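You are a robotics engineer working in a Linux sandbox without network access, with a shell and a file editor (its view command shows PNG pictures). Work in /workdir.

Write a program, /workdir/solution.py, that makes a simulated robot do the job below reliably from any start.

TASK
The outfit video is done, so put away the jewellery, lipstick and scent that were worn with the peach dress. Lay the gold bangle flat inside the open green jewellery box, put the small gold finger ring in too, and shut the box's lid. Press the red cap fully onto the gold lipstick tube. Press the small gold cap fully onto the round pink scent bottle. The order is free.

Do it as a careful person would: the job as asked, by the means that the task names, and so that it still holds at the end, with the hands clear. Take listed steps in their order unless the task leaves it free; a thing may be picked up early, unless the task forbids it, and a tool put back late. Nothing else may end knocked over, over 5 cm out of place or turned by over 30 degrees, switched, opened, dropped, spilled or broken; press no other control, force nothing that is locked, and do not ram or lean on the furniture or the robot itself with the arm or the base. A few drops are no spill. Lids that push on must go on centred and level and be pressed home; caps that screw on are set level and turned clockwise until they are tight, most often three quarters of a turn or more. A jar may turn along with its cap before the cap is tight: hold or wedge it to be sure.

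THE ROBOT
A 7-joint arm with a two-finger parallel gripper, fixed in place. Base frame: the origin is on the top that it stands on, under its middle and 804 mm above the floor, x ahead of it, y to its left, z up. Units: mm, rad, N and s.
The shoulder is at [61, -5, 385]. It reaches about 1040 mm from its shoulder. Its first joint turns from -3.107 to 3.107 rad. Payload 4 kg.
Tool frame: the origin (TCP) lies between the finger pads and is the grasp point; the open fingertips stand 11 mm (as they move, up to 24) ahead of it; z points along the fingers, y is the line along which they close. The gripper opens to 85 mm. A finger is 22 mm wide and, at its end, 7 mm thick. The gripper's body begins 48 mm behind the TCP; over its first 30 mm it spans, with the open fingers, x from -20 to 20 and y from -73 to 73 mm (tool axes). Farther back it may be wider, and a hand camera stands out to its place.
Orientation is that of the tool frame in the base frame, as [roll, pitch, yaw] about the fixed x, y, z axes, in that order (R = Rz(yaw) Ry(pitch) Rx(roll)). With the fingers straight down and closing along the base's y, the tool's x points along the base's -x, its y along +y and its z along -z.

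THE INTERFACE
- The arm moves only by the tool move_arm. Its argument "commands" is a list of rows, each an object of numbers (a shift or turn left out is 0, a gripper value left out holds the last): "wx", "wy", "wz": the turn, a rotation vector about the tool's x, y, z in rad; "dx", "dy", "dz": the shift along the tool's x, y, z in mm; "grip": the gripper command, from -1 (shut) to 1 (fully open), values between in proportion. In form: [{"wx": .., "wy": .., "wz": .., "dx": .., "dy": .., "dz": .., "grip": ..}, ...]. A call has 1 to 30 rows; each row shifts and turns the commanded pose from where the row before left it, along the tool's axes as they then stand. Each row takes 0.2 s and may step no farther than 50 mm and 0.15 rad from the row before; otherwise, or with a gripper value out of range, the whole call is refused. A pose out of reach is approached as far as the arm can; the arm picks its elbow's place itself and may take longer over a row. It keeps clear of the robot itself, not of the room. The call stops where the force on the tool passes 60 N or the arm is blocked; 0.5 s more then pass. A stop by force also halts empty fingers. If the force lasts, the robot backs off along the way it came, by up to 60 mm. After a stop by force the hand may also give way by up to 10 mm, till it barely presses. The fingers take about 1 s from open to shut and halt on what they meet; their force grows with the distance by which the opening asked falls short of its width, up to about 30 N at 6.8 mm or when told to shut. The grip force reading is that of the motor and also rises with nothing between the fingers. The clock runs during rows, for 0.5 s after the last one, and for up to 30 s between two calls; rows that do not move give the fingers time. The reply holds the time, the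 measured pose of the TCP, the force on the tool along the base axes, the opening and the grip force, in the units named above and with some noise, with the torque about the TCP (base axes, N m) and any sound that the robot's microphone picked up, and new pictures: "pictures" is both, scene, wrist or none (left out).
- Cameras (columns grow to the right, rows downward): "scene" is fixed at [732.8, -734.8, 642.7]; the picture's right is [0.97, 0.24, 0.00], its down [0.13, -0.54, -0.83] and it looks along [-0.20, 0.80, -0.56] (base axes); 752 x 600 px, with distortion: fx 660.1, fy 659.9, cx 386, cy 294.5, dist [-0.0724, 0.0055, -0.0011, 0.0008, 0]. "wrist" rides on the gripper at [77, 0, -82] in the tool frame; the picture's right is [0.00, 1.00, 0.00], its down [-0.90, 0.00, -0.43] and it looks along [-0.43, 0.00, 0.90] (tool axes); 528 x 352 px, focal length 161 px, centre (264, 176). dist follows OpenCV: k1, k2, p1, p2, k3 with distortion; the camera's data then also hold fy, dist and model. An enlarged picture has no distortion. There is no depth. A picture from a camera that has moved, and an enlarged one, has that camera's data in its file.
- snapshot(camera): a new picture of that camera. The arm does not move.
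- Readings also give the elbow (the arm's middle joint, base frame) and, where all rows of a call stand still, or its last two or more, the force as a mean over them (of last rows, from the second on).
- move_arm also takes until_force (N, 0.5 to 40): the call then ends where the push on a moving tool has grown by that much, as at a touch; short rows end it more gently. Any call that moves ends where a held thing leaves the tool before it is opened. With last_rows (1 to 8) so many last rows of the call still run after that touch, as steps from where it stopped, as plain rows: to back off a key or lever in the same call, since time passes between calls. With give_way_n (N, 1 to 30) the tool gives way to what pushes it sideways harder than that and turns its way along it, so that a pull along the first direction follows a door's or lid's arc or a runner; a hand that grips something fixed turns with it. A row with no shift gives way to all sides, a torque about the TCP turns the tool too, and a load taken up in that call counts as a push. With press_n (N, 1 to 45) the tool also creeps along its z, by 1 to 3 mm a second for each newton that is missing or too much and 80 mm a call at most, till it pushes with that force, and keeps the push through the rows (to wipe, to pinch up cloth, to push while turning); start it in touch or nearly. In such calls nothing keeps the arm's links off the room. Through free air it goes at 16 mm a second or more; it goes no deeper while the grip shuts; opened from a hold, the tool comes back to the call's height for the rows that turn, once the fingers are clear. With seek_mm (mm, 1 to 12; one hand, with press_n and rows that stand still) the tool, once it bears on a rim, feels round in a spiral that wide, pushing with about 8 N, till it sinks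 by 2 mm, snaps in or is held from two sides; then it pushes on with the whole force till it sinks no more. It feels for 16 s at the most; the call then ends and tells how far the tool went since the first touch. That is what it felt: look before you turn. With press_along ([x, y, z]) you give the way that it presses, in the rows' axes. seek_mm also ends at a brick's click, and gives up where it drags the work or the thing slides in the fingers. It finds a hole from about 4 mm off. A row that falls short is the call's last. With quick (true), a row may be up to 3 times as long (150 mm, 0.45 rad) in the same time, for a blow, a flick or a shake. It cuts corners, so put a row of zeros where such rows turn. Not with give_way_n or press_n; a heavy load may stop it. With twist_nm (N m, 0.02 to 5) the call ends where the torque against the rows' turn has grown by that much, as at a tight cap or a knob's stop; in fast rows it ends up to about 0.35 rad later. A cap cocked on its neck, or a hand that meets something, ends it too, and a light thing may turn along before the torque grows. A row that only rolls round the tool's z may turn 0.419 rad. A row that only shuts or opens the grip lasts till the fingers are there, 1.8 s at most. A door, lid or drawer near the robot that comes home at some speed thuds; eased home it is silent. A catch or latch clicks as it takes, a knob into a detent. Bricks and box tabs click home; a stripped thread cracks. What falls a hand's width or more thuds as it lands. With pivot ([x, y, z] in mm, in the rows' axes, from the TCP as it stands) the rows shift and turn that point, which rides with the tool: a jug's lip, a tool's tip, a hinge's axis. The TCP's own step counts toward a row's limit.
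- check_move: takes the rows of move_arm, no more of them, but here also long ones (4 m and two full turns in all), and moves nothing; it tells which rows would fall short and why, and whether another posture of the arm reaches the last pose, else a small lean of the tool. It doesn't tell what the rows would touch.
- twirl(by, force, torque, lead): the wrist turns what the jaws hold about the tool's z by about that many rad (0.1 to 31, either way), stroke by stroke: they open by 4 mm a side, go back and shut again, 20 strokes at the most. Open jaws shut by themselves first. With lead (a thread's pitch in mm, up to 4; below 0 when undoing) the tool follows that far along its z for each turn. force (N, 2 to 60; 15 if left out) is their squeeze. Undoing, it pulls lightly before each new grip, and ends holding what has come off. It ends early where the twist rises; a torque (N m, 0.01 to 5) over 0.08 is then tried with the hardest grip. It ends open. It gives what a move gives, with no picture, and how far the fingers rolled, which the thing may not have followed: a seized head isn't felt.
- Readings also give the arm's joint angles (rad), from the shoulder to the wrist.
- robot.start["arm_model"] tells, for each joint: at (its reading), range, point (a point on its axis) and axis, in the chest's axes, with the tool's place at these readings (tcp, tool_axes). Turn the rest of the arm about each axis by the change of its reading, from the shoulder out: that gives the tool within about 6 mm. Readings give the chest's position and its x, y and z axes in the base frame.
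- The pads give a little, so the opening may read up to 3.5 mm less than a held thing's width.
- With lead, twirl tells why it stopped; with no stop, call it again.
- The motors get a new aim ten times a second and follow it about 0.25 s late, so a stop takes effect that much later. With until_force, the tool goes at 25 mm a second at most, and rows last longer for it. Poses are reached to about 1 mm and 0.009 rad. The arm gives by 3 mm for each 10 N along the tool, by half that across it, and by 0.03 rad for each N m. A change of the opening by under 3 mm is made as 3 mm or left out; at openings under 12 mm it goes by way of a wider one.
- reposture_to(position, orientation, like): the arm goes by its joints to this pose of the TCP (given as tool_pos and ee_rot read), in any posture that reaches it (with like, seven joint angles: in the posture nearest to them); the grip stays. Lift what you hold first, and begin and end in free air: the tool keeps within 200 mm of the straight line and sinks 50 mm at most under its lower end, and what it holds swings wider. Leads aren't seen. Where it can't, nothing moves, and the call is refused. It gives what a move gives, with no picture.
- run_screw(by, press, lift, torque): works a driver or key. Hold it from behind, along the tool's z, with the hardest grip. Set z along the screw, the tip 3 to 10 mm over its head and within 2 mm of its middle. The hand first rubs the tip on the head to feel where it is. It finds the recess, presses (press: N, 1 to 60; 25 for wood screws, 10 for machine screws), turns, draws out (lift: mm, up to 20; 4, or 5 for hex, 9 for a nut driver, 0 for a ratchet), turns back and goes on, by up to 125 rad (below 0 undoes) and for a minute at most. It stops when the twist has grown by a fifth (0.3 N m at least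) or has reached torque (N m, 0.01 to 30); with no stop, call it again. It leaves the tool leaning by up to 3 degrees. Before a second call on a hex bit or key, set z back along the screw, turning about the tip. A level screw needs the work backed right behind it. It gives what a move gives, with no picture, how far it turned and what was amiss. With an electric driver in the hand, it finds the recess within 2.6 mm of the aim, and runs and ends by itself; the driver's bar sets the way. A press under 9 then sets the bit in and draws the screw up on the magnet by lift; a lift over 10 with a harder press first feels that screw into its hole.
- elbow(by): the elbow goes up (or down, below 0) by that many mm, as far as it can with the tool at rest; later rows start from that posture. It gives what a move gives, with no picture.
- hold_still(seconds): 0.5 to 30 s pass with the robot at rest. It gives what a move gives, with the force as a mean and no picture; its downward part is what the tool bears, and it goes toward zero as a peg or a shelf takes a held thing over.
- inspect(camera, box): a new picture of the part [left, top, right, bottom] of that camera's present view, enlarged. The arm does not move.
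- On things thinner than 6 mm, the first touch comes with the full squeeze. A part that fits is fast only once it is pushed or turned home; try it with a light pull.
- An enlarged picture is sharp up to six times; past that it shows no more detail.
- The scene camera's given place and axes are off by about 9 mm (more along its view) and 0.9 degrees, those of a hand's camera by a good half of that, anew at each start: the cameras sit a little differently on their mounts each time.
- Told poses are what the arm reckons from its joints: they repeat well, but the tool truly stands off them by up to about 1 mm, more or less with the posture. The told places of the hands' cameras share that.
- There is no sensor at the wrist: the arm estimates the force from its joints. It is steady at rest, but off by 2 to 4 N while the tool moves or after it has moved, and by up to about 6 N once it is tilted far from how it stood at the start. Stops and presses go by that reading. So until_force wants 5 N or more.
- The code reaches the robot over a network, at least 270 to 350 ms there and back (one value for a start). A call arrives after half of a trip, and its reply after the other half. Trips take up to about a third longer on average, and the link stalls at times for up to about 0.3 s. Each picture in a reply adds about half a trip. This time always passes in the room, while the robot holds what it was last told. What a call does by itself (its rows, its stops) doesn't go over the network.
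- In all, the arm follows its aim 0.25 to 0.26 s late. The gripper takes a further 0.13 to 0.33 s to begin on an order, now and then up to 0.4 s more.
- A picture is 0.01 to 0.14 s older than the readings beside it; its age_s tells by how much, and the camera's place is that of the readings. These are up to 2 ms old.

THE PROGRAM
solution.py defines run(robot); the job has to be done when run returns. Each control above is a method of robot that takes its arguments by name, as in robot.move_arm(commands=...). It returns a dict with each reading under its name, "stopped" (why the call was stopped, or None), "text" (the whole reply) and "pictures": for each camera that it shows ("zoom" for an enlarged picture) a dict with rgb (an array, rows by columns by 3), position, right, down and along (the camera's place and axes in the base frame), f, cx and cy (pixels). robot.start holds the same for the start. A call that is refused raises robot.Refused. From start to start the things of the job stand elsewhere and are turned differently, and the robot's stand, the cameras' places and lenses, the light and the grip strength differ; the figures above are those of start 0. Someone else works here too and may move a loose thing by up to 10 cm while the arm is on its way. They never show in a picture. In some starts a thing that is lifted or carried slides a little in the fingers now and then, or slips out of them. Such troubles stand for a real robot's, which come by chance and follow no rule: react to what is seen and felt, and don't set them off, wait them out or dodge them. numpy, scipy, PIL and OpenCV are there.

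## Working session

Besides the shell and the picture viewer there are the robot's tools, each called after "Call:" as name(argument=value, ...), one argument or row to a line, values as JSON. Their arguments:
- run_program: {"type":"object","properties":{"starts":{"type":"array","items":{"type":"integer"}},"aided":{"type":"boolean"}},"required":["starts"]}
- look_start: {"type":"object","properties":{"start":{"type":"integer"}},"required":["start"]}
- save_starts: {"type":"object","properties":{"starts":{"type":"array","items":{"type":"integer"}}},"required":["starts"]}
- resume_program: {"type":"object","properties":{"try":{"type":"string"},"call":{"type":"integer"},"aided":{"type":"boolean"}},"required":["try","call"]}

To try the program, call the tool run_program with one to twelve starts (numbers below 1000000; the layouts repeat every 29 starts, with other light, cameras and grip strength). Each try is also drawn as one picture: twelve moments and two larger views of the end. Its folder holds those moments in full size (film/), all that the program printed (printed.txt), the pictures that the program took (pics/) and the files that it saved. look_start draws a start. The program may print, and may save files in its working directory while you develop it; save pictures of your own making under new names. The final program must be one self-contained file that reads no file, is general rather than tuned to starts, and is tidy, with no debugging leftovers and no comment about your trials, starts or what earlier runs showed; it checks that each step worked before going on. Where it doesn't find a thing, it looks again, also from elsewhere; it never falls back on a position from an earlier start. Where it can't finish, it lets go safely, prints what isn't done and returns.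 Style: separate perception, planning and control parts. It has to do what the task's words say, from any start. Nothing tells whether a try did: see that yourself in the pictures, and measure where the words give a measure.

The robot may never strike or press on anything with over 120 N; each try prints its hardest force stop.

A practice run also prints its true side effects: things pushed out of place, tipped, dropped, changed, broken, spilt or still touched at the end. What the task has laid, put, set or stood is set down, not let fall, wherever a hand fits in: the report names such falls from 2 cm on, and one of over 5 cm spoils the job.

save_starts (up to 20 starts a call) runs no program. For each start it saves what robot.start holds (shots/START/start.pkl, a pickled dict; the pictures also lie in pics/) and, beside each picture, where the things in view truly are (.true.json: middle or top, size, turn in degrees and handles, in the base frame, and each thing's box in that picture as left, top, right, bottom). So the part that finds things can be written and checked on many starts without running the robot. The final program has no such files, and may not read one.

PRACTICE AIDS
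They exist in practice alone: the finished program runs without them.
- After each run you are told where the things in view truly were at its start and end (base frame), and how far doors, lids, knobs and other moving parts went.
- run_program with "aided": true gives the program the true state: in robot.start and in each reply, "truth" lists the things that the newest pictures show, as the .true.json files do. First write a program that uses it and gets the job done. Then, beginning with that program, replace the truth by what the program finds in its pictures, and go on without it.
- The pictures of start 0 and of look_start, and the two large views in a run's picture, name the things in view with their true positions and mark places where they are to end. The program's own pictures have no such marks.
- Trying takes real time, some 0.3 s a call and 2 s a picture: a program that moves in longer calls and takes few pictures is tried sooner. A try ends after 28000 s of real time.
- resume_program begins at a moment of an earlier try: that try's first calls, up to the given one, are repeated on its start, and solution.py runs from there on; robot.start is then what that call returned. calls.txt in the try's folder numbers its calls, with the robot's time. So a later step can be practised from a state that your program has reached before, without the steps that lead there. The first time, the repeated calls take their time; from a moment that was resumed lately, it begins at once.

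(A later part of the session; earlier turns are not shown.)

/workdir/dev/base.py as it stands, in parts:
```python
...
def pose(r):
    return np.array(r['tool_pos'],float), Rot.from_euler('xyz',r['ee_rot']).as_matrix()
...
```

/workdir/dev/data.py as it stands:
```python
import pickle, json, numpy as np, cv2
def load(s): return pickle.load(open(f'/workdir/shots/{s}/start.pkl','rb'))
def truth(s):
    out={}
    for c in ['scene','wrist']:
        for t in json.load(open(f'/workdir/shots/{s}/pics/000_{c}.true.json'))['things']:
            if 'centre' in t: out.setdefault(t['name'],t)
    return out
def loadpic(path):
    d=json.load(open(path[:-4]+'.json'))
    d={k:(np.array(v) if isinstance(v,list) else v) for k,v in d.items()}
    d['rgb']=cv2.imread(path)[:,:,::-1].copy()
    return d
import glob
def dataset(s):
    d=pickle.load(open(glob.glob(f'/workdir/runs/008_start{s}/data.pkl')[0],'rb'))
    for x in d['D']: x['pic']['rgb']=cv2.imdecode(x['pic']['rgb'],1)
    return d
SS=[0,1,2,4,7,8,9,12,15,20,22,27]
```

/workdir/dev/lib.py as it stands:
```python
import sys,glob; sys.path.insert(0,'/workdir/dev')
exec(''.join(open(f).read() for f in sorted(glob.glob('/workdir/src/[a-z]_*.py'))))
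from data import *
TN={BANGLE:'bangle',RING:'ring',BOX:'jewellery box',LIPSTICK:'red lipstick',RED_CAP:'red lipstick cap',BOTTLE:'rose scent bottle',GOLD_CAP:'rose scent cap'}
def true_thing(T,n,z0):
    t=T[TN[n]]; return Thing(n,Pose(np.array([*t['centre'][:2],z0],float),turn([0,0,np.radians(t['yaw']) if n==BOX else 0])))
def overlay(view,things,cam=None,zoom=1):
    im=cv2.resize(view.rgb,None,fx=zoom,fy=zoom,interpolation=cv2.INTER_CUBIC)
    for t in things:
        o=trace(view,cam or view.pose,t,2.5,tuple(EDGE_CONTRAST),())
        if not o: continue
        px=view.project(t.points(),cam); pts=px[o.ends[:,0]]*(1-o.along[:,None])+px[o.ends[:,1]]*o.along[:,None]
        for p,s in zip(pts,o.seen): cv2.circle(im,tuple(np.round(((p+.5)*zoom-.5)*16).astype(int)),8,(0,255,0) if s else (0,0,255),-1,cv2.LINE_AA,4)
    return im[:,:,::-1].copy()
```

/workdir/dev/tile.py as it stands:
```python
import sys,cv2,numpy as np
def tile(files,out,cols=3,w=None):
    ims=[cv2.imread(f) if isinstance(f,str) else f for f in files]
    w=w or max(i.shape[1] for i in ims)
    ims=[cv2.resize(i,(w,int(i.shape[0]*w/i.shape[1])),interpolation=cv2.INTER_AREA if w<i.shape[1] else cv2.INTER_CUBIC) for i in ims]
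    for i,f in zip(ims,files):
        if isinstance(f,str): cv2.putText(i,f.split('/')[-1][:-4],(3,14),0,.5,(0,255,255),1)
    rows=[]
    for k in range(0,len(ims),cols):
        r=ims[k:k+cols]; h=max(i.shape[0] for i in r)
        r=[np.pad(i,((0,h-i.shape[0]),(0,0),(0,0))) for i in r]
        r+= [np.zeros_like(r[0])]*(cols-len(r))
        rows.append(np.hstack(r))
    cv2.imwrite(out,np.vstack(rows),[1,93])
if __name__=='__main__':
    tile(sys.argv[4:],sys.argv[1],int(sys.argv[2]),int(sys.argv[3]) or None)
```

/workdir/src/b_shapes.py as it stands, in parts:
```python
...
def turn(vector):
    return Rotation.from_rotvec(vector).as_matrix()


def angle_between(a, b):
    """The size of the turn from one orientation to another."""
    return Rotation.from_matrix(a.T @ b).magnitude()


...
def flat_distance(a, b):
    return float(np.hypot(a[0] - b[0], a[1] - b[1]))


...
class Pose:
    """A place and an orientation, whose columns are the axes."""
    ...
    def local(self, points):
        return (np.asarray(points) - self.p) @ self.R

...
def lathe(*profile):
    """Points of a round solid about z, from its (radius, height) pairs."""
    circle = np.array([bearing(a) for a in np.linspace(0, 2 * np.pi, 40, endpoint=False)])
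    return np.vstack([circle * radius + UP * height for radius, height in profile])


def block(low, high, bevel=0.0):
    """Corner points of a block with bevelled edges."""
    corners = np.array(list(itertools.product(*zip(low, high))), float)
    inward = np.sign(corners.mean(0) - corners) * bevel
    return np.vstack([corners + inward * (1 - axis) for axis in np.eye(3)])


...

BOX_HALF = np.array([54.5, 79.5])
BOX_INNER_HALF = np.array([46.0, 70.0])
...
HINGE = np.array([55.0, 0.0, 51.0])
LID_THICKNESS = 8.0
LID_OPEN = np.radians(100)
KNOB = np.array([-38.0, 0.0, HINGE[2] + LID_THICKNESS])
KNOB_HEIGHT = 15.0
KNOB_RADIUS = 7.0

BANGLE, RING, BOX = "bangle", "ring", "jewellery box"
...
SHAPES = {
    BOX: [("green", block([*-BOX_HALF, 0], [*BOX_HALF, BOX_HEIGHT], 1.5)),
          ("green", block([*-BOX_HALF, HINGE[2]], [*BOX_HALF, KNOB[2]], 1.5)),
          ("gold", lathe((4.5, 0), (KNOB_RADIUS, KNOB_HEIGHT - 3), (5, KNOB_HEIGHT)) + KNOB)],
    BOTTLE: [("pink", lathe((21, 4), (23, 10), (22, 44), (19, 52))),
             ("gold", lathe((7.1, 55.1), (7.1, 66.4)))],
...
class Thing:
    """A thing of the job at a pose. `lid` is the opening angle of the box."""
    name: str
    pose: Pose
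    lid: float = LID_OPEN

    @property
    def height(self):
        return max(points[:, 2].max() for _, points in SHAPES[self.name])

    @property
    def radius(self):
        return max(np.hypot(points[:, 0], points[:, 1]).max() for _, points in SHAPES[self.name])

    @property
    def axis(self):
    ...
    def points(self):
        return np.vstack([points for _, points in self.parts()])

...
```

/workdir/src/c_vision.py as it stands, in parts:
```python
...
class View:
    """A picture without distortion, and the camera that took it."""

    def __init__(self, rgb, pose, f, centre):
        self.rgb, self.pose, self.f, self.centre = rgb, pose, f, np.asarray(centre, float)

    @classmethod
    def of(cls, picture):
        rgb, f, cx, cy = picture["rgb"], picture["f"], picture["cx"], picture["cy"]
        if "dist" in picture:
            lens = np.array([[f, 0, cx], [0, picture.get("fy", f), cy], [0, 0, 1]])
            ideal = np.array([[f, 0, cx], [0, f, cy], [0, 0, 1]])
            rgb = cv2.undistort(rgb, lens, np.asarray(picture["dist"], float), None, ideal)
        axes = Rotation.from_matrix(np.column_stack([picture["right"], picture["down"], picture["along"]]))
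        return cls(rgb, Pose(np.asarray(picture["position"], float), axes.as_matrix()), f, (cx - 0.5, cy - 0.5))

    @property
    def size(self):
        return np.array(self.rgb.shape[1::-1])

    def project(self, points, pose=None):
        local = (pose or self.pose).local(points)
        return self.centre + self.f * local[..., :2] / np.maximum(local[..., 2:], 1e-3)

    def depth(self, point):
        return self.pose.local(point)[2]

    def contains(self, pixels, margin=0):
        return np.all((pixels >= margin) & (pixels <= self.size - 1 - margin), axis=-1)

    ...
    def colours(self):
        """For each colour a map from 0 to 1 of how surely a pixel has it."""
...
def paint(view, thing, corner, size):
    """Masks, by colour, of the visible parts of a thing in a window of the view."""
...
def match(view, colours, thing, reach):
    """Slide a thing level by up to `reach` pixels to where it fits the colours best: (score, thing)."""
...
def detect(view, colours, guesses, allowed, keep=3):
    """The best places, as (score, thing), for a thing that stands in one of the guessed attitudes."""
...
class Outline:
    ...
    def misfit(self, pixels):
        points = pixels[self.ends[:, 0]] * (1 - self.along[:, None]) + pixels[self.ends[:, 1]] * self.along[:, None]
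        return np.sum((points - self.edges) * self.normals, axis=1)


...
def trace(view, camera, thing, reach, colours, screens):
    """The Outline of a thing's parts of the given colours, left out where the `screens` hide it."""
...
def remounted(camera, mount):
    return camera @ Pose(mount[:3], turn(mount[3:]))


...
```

View /workdir/dev/t.jpg

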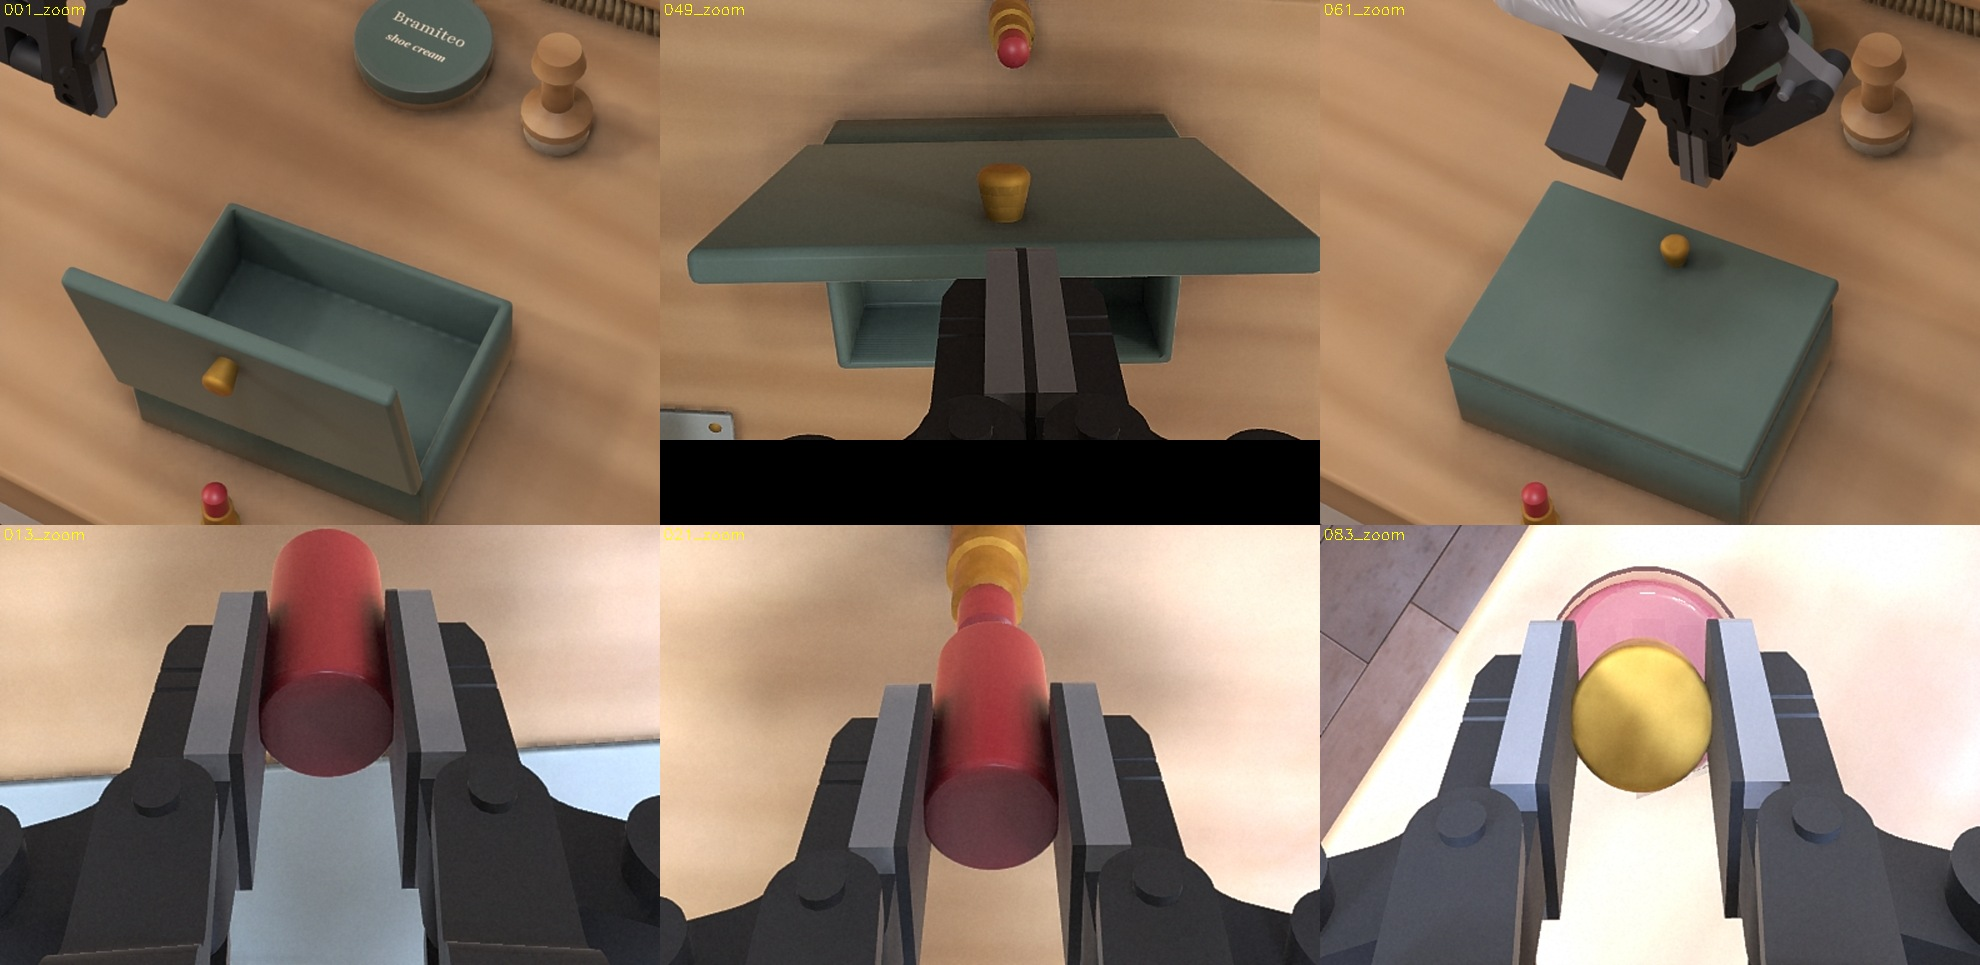

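```bash
cd /workdir && cat > dev/dims2.py <<'E'
from lib import *
from tile import tile
M=pickle.load(open('/workdir/dev/mounts.pkl','rb'))
d=dataset(7); th=true_thing(d['T'],BOX,d['z0'])
def mk(q): return [("green", block([-q[0],-q[1],0],[q[0],q[1],50],1.5)),("green",block([q[2],-q[1],51],[q[3],q[1],q[4]],1.5)),("gold",lathe((q[5],0),(q[6],q[7]-3),(q[6]-.6,q[7]-1),(q[6]-2.5,q[7]))+[q[8],0,q[4]])]
Q=np.array([54.5,79.5,-63,54.5,59,4.5,7,15,-40.]); q=Q.copy(); SHAPES[BOX]=mk(q)
obs=[]
for p,lid in [('001',LID_OPEN),('061',0),('049',LID_OPEN)]:
    v=View.of(loadpic(f'/workdir/runs/006_start7/pics/{p}_zoom.png')); t=replace(th,lid=lid)
    if p!='049': t=match(v,v.colours,t,80)[1]
    obs.append([v,t])
for s in [0,1,2,4,9,12,22,27]:
    D=dataset(s); t=true_thing(D['T'],BOX,D['z0'])
    for x in D['D']:
        if x['tag'].endswith('wide'):
            v=View.of(x['pic']); v.pose=remounted(v.pose,M[s])
            if v.depth(t.middle)>60 and v.contains(v.project(t.points())).mean()>.99 and v.depth(t.middle)<400: obs.append([v,t])
print(len(obs))
for it in range(6):
    O=[]
    for k,o in enumerate(obs):
        f=fit([o[0]],o[1],[6,6,6,.02,.02,.03,0] if k<3 else [1,1,0,0,0,.01,0],5 if it<2 else 1); o[1]=f.thing
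        O.append(trace(o[0],o[0].pose,o[1],max(2.5,(4 if it<3 else 1.2)*o[0].f/o[0].depth(o[1].middle)),tuple(EDGE_CONTRAST),()))
    def res(qq):
        SHAPES[BOX]=mk(qq)
        return np.concatenate([ol.misfit(o[0].project(o[1].points()))[ol.seen] for o,ol in zip(obs,O)]+[(qq-Q)*.3])
    q=least_squares(res,q,loss='cauchy',f_scale=1.5,max_nfev=10).x; SHAPES[BOX]=mk(q); print(q.round(1))
tile([overlay(v,[t],zoom=2) for v,t in obs[:4]],'/workdir/dev/t.jpg',2,950)
E
cd dev && python dims2.py
```

```text
25
[ 54.2  79.1 -62.6  51.9  59.4   4.5   6.9  14.2 -40. ]
[ 53.9  79.  -62.5  52.2  59.5   4.5   7.   14.1 -40. ]
[ 53.7  78.9 -62.3  52.3  59.6   4.5   6.9  14.1 -40. ]
[ 53.5  78.9 -62.2  52.3  59.6   4.5   6.9  14.1 -40.1]
[ 53.3  78.8 -62.1  52.4  59.7   4.5   6.9  14.1 -40.1]
[ 53.2  78.8 -62.   52.5  59.7   4.5   6.9  14.1 -40.2]
```

View /workdir/dev/t.jpg

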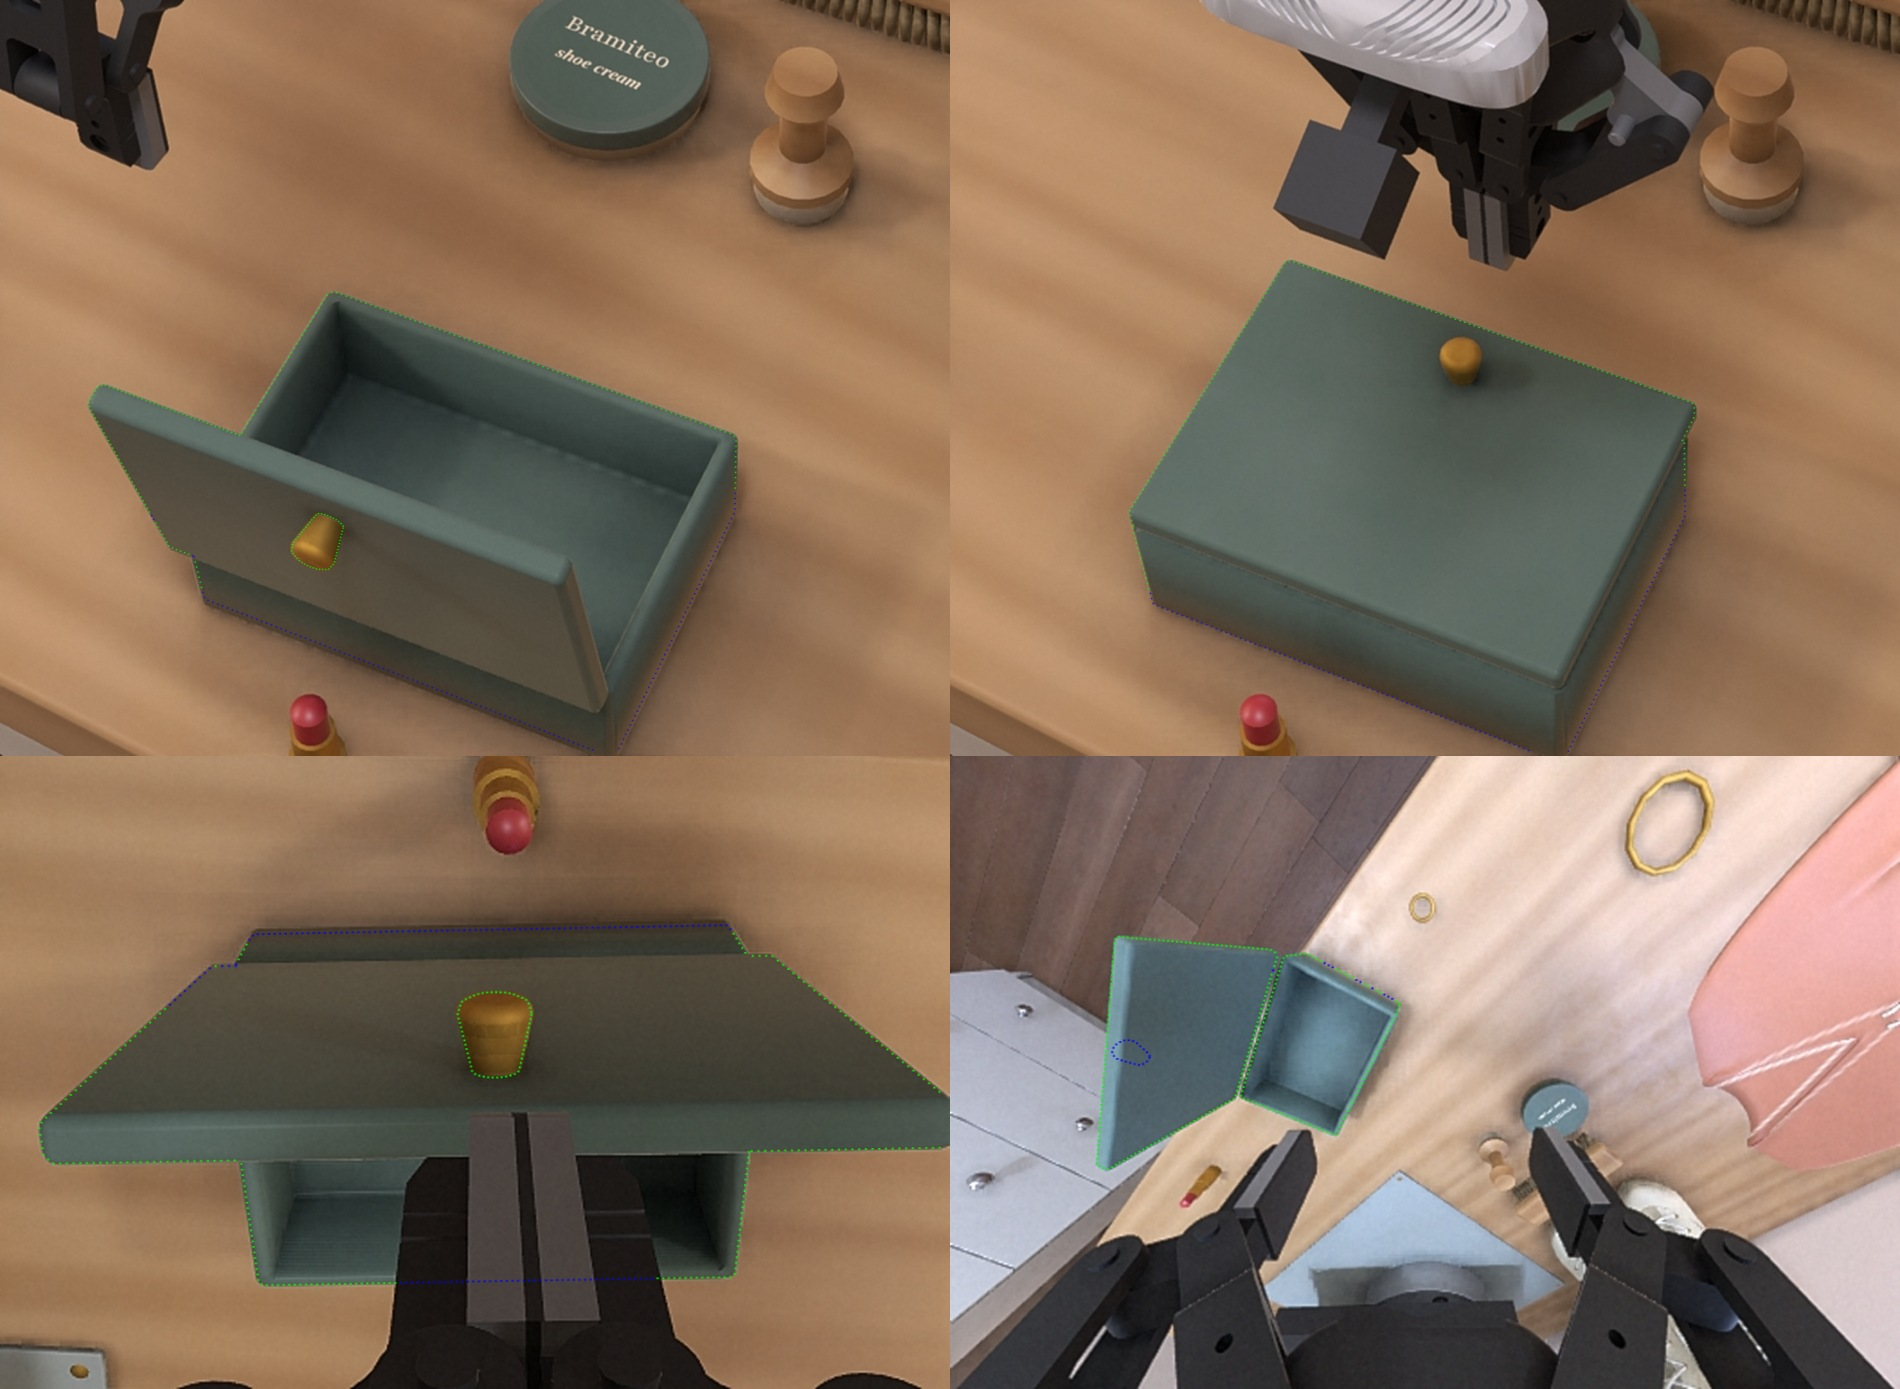

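```bash
cd /workdir && python - <<'E'
p='src/b_shapes.py'; s=open(p).read()
s=s.replace("BOX_HALF = np.array([54.5, 79.5])","BOX_HALF = np.array([54.0, 79.2])")
s=s.replace("LID_THICKNESS = 8.0\n","LID_FRONT = -62.5\nLID_TOP = 59.5\n")
s=s.replace("KNOB = np.array([-38.0, 0.0, HINGE[2] + LID_THICKNESS])\nKNOB_HEIGHT = 15.0\nKNOB_RADIUS = 7.0\n","KNOB = np.array([-40.0, 0.0, LID_TOP])\n")
s=s.replace("block([*-BOX_HALF, HINGE[2]], [*BOX_HALF, KNOB[2]], 1.5)","block([LID_FRONT, -BOX_HALF[1], HINGE[2]], [*BOX_HALF, LID_TOP], 1.5)")
s=s.replace("lathe((4.5, 0), (KNOB_RADIUS, KNOB_HEIGHT - 3), (5, KNOB_HEIGHT))","lathe((4.5, 0), (6.9, 11), (6.3, 13), (4.4, 14))")
open(p,'w').write(s)
p='src/c_vision.py'; s=open(p).read()
s=s.replace('''    @property
    def size(self):''','''    @classmethod
    def joined(cls, tiles):
        """One view from equally enlarged parts of a camera's picture."""
        centre = np.max([tile.centre for tile in tiles], axis=0)
        corners = [np.round(centre - tile.centre).astype(int) for tile in tiles]
        width, height = np.max(corners, axis=0) + tiles[0].size
        rgb = np.zeros((height, width, 3), np.uint8)
        for tile, (left, top) in zip(tiles, corners):
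            rgb[top:top + tile.size[1], left:left + tile.size[0]] = tile.rgb
        return cls(rgb, tiles[0].pose, tiles[0].f, centre)

    @property
    def size(self):''')
open(p,'w').write(s)
E
cat > dev/det1.py <<'E'
from lib import *
from tile import tile
import time
def allowed(p,m): 
    r=np.hypot(p[0]-60,p[1]); return 150-m<r<1100+m and p[0]>-60-m
def stand(n,yaw=0): return Thing(n,Pose(np.array([0,0,-2.]),turn([0,0,yaw])))
ims=[]
for s in SS:
    d=dataset(s); v=View.joined([View.of(x['pic']) for x in d['D'] if x['tag']=='scene'])
    col={k:c.copy() for k,c in v.colours.items()}; t0=time.time(); o=[]; im=v.rgb[:,:,::-1].copy()
    for n in SHAPES:
        G=[stand(n,y) for y in np.arange(24)*np.pi/12] if n==BOX else [stand(n)]
        H=detect(v,col,G,allowed); T=true_thing(d['T'],n,d['z0'])
        o.append(n[:5]+' '+' '.join('%.2f%s'%(sc,'*' if flat_distance(t.middle,T.middle)<40 else '') for sc,t in H)+(' %d'%np.degrees(angle_between(H[0][1].pose.R,T.pose.R)) if n==BOX and H else ''))
        for k,(sc,t) in enumerate(H):
            px=v.project(t.points()); cv2.rectangle(im,tuple(px.min(0).astype(int)-4),tuple(px.max(0).astype(int)+4),(0,255,0) if k==0 else (0,0,255),2); cv2.putText(im,'%s %.2f'%(n[:5],sc),tuple(px.min(0).astype(int)-[0,8+20*k]),0,.7,(0,255,255),2)
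        if H and H[0][0]>.3:
            for c,m in paint(v,H[0][1],np.zeros(2),tuple(v.size)).items(): col[c][cv2.dilate(m.astype(np.uint8),np.ones((7,7)))>0]=0
    print(s,' | '.join(o),'%.1fs'%(time.time()-t0)); ims.append(im)
tile(ims,'/workdir/dev/t.jpg',4,560)
E
cd dev && python det1.py
```

```text
0 jewel 0.82* 0 | scent 0.83* 0.22 | lipst 0.76* 0.52 0.15 | red c 0.75* | bangl 0.87* | gold  0.92* 0.31 | ring 0.76* 11.6s
1 jewel 0.72* 1 | scent 0.64* 0.23 0.22 | lipst 0.71* 0.59* 0.43 | red c 0.74* 0.53* 0.36 | bangl 0.70* 0.26 0.25 | gold  0.87* 0.37 0.37 | ring 0.48 0.35 0.34 7.3s
2 jewel 0.88* 0.59 4 | scent 0.80* 0.23 0.19 | lipst 0.82* 0.53 0.35 | red c 0.71* | bangl 0.89* | gold  0.95* 0.36 0.33 | ring 0.82* 0.20 0.16 5.5s
4 jewel 0.81 0.57 2 | scent 0.79 0.39 | lipst 0.81 0.39 0.34 | red c 0.82 | bangl 0.53 0.26 0.25 | gold  0.64 0.38 0.34 | ring 0.46 0.28 0.26 5.1s
7 jewel 0.57* 5 | scent 0.48* 0.24 0.15 | lipst 0.76* 0.50 0.33 | red c 0.74* 0.23 | bangl 0.86* 0.23 0.22 | gold  0.89* 0.49 0.49 | ring 0.80* 0.37 0.33 5.7s
8 jewel 0.84* 0.64 3 | scent 0.76* 0.40 0.23 | lipst 0.68* 0.44 0.30 | red c 0.55* 0.24 | bangl 0.79* 0.19 | gold  0.85* 0.42 0.35 | ring 0.50* 0.35 0.32 13.2s
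9 jewel 0.75* 6 | scent 0.60* 0.23 | lipst 0.88* 0.54 0.28 | red c  | bangl 0.90* 0.22 0.22 | gold  0.95* 0.39 0.37 | ring 0.90* 0.34 0.29 3.8s
12 jewel 0.70* 4 | scent 0.81* 0.24 | lipst 0.79* 0.48 0.36 | red c 0.83* 0.19 | bangl 0.72* 0.27 0.26 | gold  0.83* 0.57 0.41 | ring 0.47* 0.38 0.38 2.4s
15 jewel 0.75* 0.43 3 | scent 0.60* 0.19 | lipst 0.59* 0.53 0.35 | red c 0.77* | bangl 0.83* 0.22 0.21 | gold  0.85* 0.52 0.47 | ring 0.84* 0.40 0.33 10.0s
20 jewel 0.69* 4 | scent 0.66* 0.24 0.18 | lipst 0.80* 0.55 0.33 | red c 0.81* | bangl 0.87* | gold  0.95* 0.39 0.26 | ring 0.82* 0.16 5.1s
22 jewel 0.76* 5 | scent 0.59* 0.24 0.16 | lipst 0.79* 0.49 0.30 | red c 0.79* 0.27 | bangl 0.90* 0.25 0.23 | gold  0.93* 0.43 0.42 | ring 0.49* 0.31 0.29 6.3s
27 jewel 0.50* 2 | scent 0.64* 0.24 | lipst 0.81* 0.46 0.46 | red c 0.50* 0.24 | bangl 0.82* 0.33 0.23 | gold  0.91* 0.56 0.47 | ring 0.70* 0.46 0.45 8.8s
```

View /workdir/dev/t.jpg

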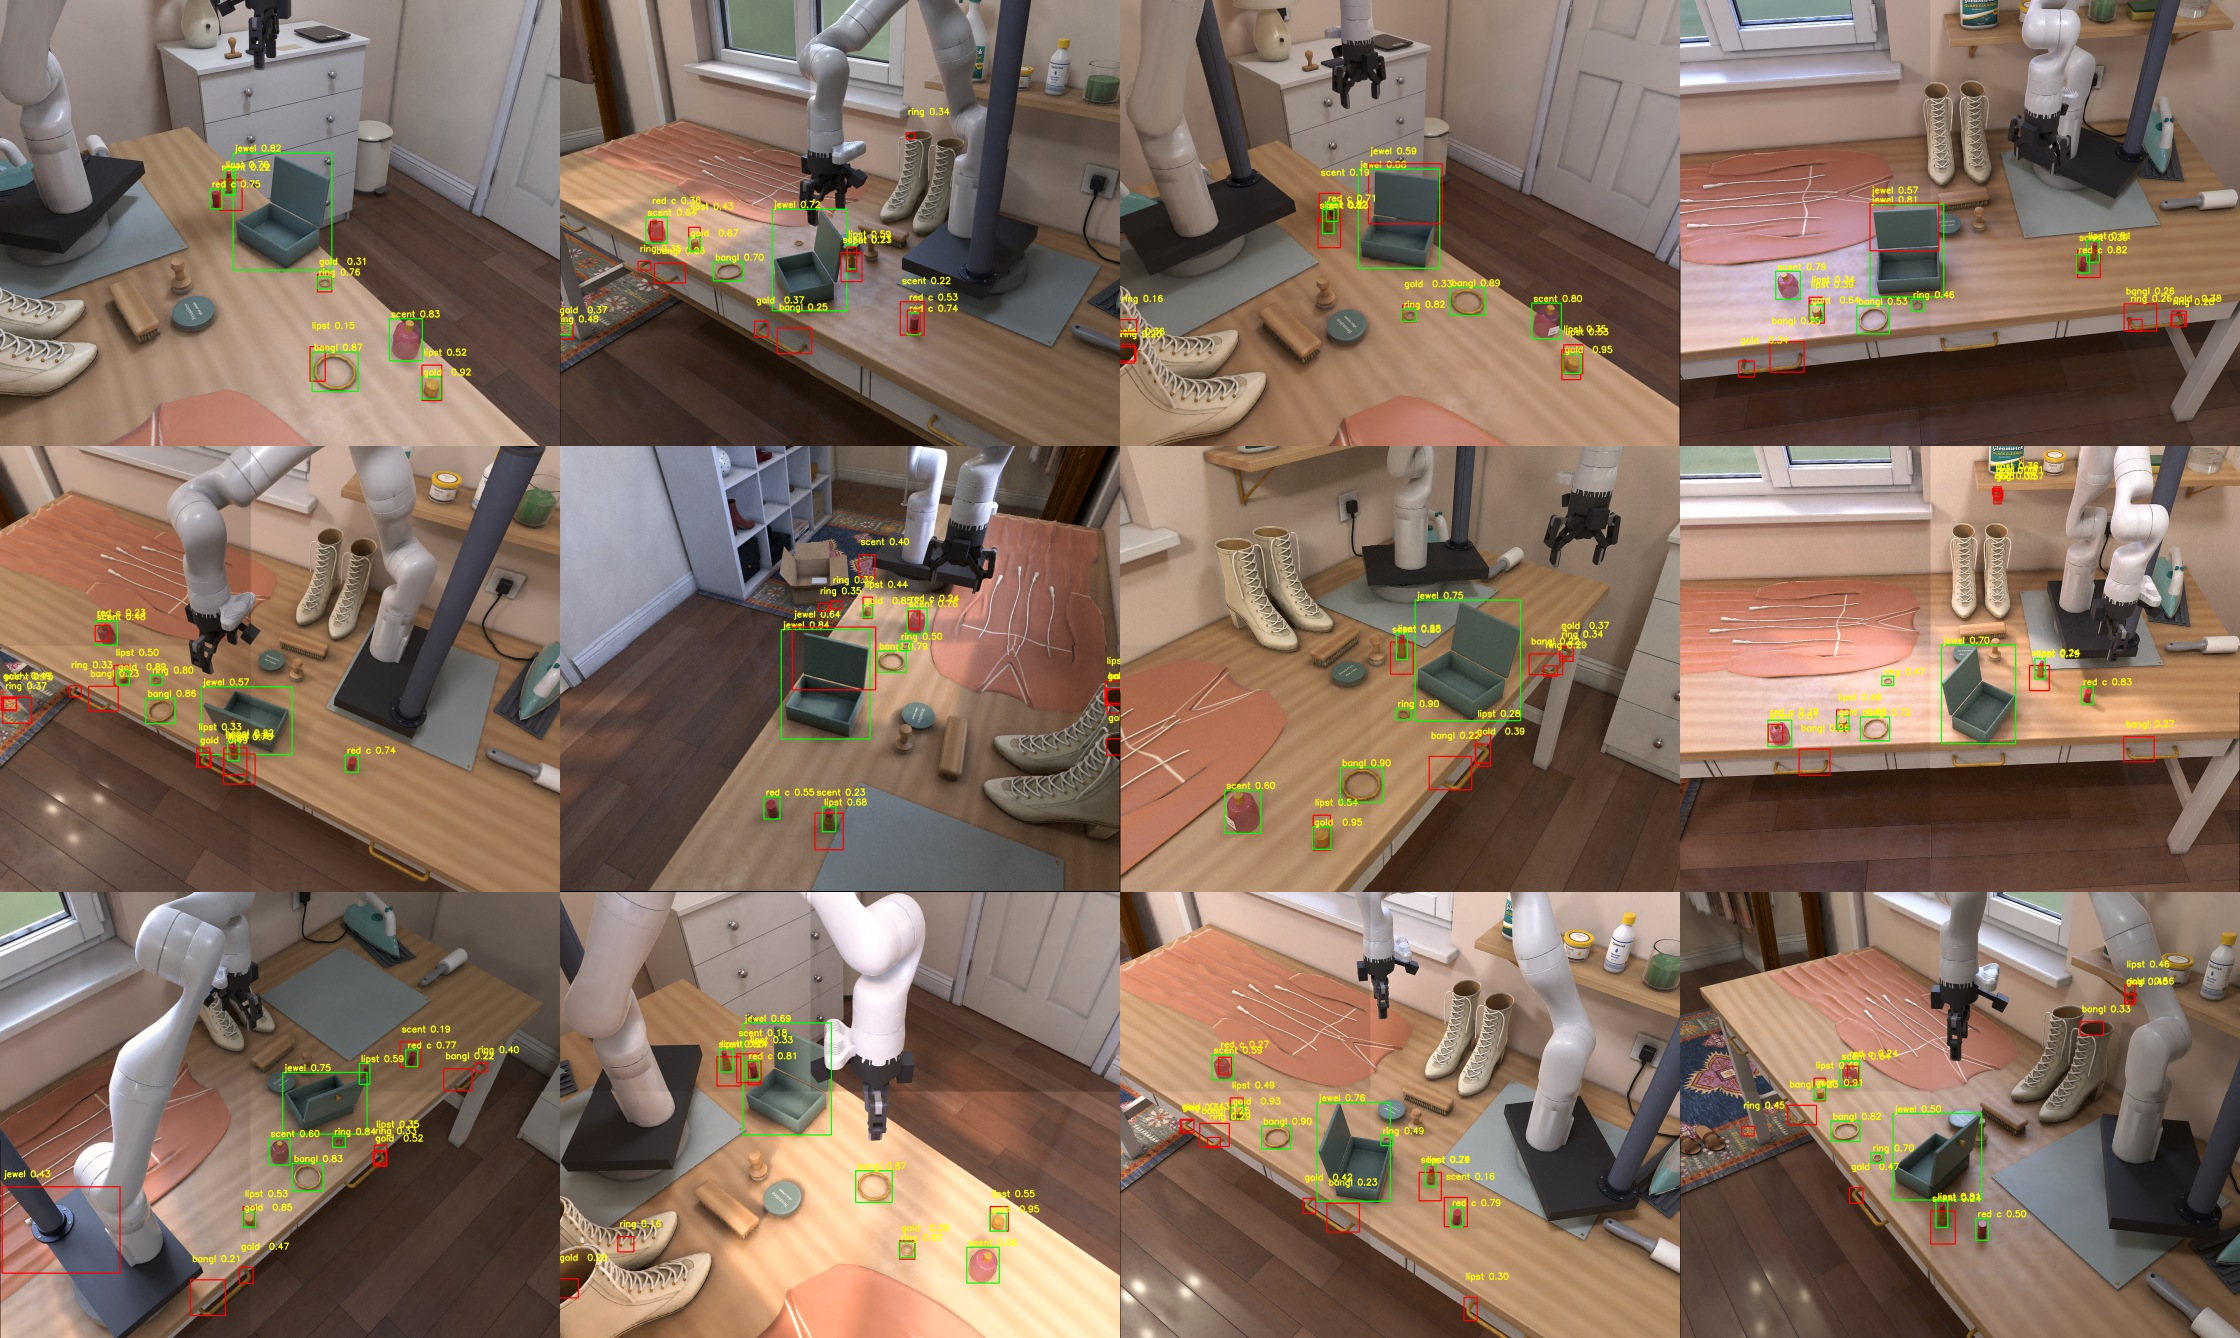

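```bash
cd /workdir && python - <<'E'
import sys; sys.path.insert(0,'dev')
from lib import *
for s in range(0,29,2):
    st=load(s); w=st['pictures']['wrist']; tool=Pose(np.array(st['tool_pos']),Rotation.from_euler('xyz',st['ee_rot']).as_matrix())
    print(s,st['arm_model']['point'][0],st['chest position'],st['tool_pos'],np.round(st['joint angles'],1),tool.local(w['position']).round(1),round(w['f'],1),w['rgb'].shape,'dist' in w, st['pictures']['scene']['rgb'].shape)
E
grep -n -i "heard\|snap" runs/005_start0/printed.txt | head -5 | cut -c1-600; grep -n "until\|touch" runs/00[3-7]*/printed.txt | head -5 | cut -c1-700; sed -n 1,60p runs/007_start3/printed.txt | cut -c1-150
```

```text
0 [60.0, 0.0, -128.3] [0.0, 0.0, 384.5] [444.7, 248.8, 367.1] [ 0.3  0.4 -0.5  1.5  0.2  1.3  2.4] [ 76.1   0.1 -81.4] 160.7 (352, 528, 3) False (600, 752, 3)
2 [60.0, 0.0, -128.3] [0.1, -0.0, 384.8] [109.7, 446.8, 297.7] [ 1.4  0.4 -0.2  1.7  0.1  1.   1.6] [ 77.5  -0.2 -81.7] 160.7 (352, 528, 3) False (600, 752, 3)
4 [60.0, 0.0, -128.3] [-0.0, 0.0, 384.9] [422.9, 118.8, 341.3] [-0.3  0.4 -0.8  1.8  0.3  1.1  2.5] [ 77.7  -0.2 -81.6] 160.7 (352, 528, 3) False (600, 752, 3)
6 [60.0, 0.0, -128.3] [-0.0, -0.1, 384.7] [537.3, 78.4, 268.3] [-0.4  0.7 -0.9  1.6  0.6  1.2  2.4] [ 76.7  -1.  -81.6] 160.7 (352, 528, 3) False (600, 752, 3)
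8 [60.0, 0.0, -128.3] [-0.2, 0.0, 384.9] [460.9, 176.2, 277.3] [-0.   0.5 -0.7  1.7  0.4  1.   2.4] [ 77.    0.6 -81.3] 160.7 (352, 528, 3) False (600, 752, 3)
10 [60.0, 0.0, -128.3] [-0.1, -0.0, 384.6] [423.1, 97.5, 267.4] [-0.4  0.5 -0.9  1.9  0.5  0.9  2.4] [ 77.4   0.  -81.1] 160.7 (352, 528, 3) False (600, 752, 3)
12 [60.0, 0.0, -128.3] [0.1, -0.0, 385.0] [92.2, 417.3, 307.2] [ 1.4  0.4 -0.1  1.7  0.1  1.   1.6] [ 77.5  -0.3 -81.4] 160.7 (352, 528, 3) False (600, 752, 3)
14 [60.0, 0.0, -128.3] [-0.0, -0.1, 385.0] [520.9, -154.9, 287.1] [ 0.1  0.6  0.7  1.6 -0.4  1.1 -2.4] [ 76.1  -0.6 -81.3] 160.7 (352, 528, 3) False (600, 752, 3)
16 [60.0, 0.0, -128.3] [0.0, 0.0, 384.9] [354.3, 259.8, 278.2] [ 0.6  0.4 -0.2  1.9  0.1  0.9  2.3] [ 77.2   0.5 -81.6] 160.7 (352, 528, 3) False (600, 752, 3)
18 [60.0, 0.0, -128.3] [0.2, 0.2, 384.6] [419.0, -345.8, 263.2] [-0.7  0.6  0.1  1.5 -0.   1.  -2.3] [ 76.3   0.5 -81.5] 160.7 (352, 528, 3) False (600, 752, 3)
20 [60.0, 0.0, -128.3] [0.1, 0.1, 384.6] [516.5, -168.4, 271.4] [ 0.1  0.6  0.7  1.6 -0.4  1.1 -2.4] [ 77.3  -0.4 -81.7] 160.7 (352, 528, 3) False (600, 752, 3)
22 [60.0, 0.0, -128.3] [-0.1, -0.1, 384.8] [421.7, -333.7, 309.6] [-0.7  0.5  0.1  1.5 -0.1  1.1 -2.3] [ 75.8   0.1 -81.5] 160.7 (352, 528, 3) False (600, 752, 3)
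24 [60.0, 0.0, -128.3] [0.0, -0.0, 384.8] [473.8, 182.7, 270.8] [ 0.   0.6 -0.6  1.7  0.4  1.   2.4] [ 77.4   0.6 -81.3] 160.7 (352, 528, 3) False (600, 752, 3)
26 [60.0, 0.0, -128.3] [0.1, -0.1, 384.7] [476.5, 260.9, 342.0] [ 0.3  0.5 -0.4  1.4  0.2  1.2  2.4] [ 77.6  -0.1 -81.5] 160.7 (352, 528, 3) False (600, 752, 3)
28 [60.0, 0.0, -128.3] [0.0, -0.1, 384.9] [353.1, -294.1, 364.1] [-0.7  0.3  0.1  1.6 -0.   1.2 -2.3] [ 76.8  -0.9 -81.4] 160.7 (352, 528, 3) False (600, 752, 3)
97:heard: snap
262:heard: pop
269:time: 109.4 | tool_pos: [802.7, -159.9, 78.2] | ee_rot: [-3.133, -0.569, -0.211] | ft_force: [-10.6, 3.7, 29.6] | mean force: [-9.64, 2.95, 27.5] | wrist_torque: [-0.22, 0.42, -0.18] | grip_width: 20.8 | grasp_force: 29.9 | heard: snap
go [400. -50. 250.] err [ 0.5 -0.2 -0.8] [-0.0036 -0.002  -0.003 ] None F [0.7, 2.4, 1.6] w 85.2 t 5.1 q [ 0.    0.31  0.19  2.08 -0.08  0.77  0.1 ]
go [400. -50. 200.] err [ 0.2 -0.3 -1.2] [-0.0036 -0.005   0.001 ] None F [-0.2, 0.8, 1.0] w 85.2 t 6.3 q [-0.02  0.42  0.17  2.14 -0.12  0.6   0.14]
EXP tan 0.25:-0.2 0.50:-0.2 0.75:0.8 1.00:0.7 1.25:0.7 1.50:0.7 1.75:0.7 2.00:0.7 2.25:1.9 2.50:1.9 2.25:1.9 2.00:1.9 1.75:1.9 1.50:0.5 1.25:0.5 1.00:
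EXP rad 0.25:0.2 0.50:0.2 0.75:1.1 1.00:1.1 1.25:1.1 1.50:2.7 1.75:2.7 2.00:2.7 2.25:2.7 2.50:3.3 2.25:3.3 2.00:2.1 1.75:2.2 1.50:2.2 1.25:2.2 1.00:1.
EXP still [ 0.4 -0.3 -0.3] [ 0.4 -0.3 -0.3] [ 0.4 -0.3 -0.3] [ 0.4 -0.3 -0.3] [ 0.4 -0.3 -0.3] [ 0.4 -0.3 -0.3]
EXP down [ 0.4 -0.5 -0.4] [ 0.1 -0.2 -0.5] [ 0.1 -0.4 -0.6] [ 0.4 -0.4 -0.8] [ 0.2 -0.3 -1.3] [ 0.  -0.1 -0.9] [ 0.  -0.3 -1.1] [ 0.4 -0.4 -0.4] [ 0.3
EXP updown [ 0.4 -0.7 -0.7] [-0.5 -0.1 -0.8] [-0.1 -0.6 -0.3] [ 0.1 -0.2 -0.8] [-0.2 -0.3 -0.6] [ 0.3 -0.6 -1.4] [ 0.3 -0.8 -0.7] [ 0.7 -0.4 -0.7] [-0
go [400. -50. 250.] err [-0.2 -0.6 -0.7] [-0.0016 -0.      0.001 ] None F [0.1, 0.4, 1.2] w 85.2 t 103.9 q [-0.    0.3   0.18  2.08 -0.08  0.76  0.1 ]
go [ 880. -250.  250.] err [ 0.  -0.3 -1.6] [ 0.0007 -0.0034  0.0009] None F [0.2, 0.5, 1.2] w 85.2 t 107.3 q [-0.25  1.01  0.13  1.02 -0.3   0.34  0.
go [ 880. -250.  120.] err [ 2.  -0.2  3.5] [0.0014 0.0056 0.0002] None F [0.5, 0.3, 2.9] w 85.2 t 108.8 q [-0.28  1.2   0.04  1.04 -0.29  0.11  0.27]
EXP tan 0.25:0.2 0.50:0.1 0.75:0.2 1.00:1.4 1.25:1.3 1.50:1.3 1.75:1.3 2.00:1.3 2.25:2.3 2.50:2.2 2.25:2.2 2.00:2.1 1.75:1.2 1.50:1.3 1.25:1.3 1.00:1.
EXP rad 0.25:0.2 0.50:1.0 0.75:1.0 1.00:1.0 1.25:1.0 1.50:2.1 1.75:2.2 2.00:2.2 2.25:2.2 2.50:3.1 2.25:3.0 2.00:1.9 1.75:2.0 1.50:2.0 1.25:1.9 1.00:1.
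EXP still [ 0.5  0.2 -0.6] [ 0.5  0.2 -0.6] [ 0.5  0.2 -0.6] [ 0.5  0.2 -0.6] [ 0.5  0.2 -0.6] [ 0.5  0.2 -0.6]
EXP down [ 0.5  0.3 -0.9] [ 0.5  0.3 -0.4] [ 0.3  0.3 -0.2] [ 0.2  0.4 -0.7] [ 0.4  0.2 -0.5] [ 0.5  0.4 -0.5] [ 0.4  0.2 -0.5] [ 0.5  0.3 -0.4] [ 0.5
EXP updown [ 0.2 -0.  -0.5] [0.7 0.5 0. ] [-0.2  0.2 -0.8] [ 0.5 -0.   0.3] [-0.1 -0.  -0.9] [ 0.2 -0.3 -0.1] [ 0.3  0.1 -0.6] [ 0.5  0.  -0.1] [ 0.  
go [ 880. -250.  250.] err [0.2 0.5 0.7] [ 0.0021 -0.0014 -0.0005] None F [0.6, -0.3, 1.6] w 85.2 t 208.2 q [-0.25  1.01  0.12  1.02 -0.26  0.34  0.2 
```

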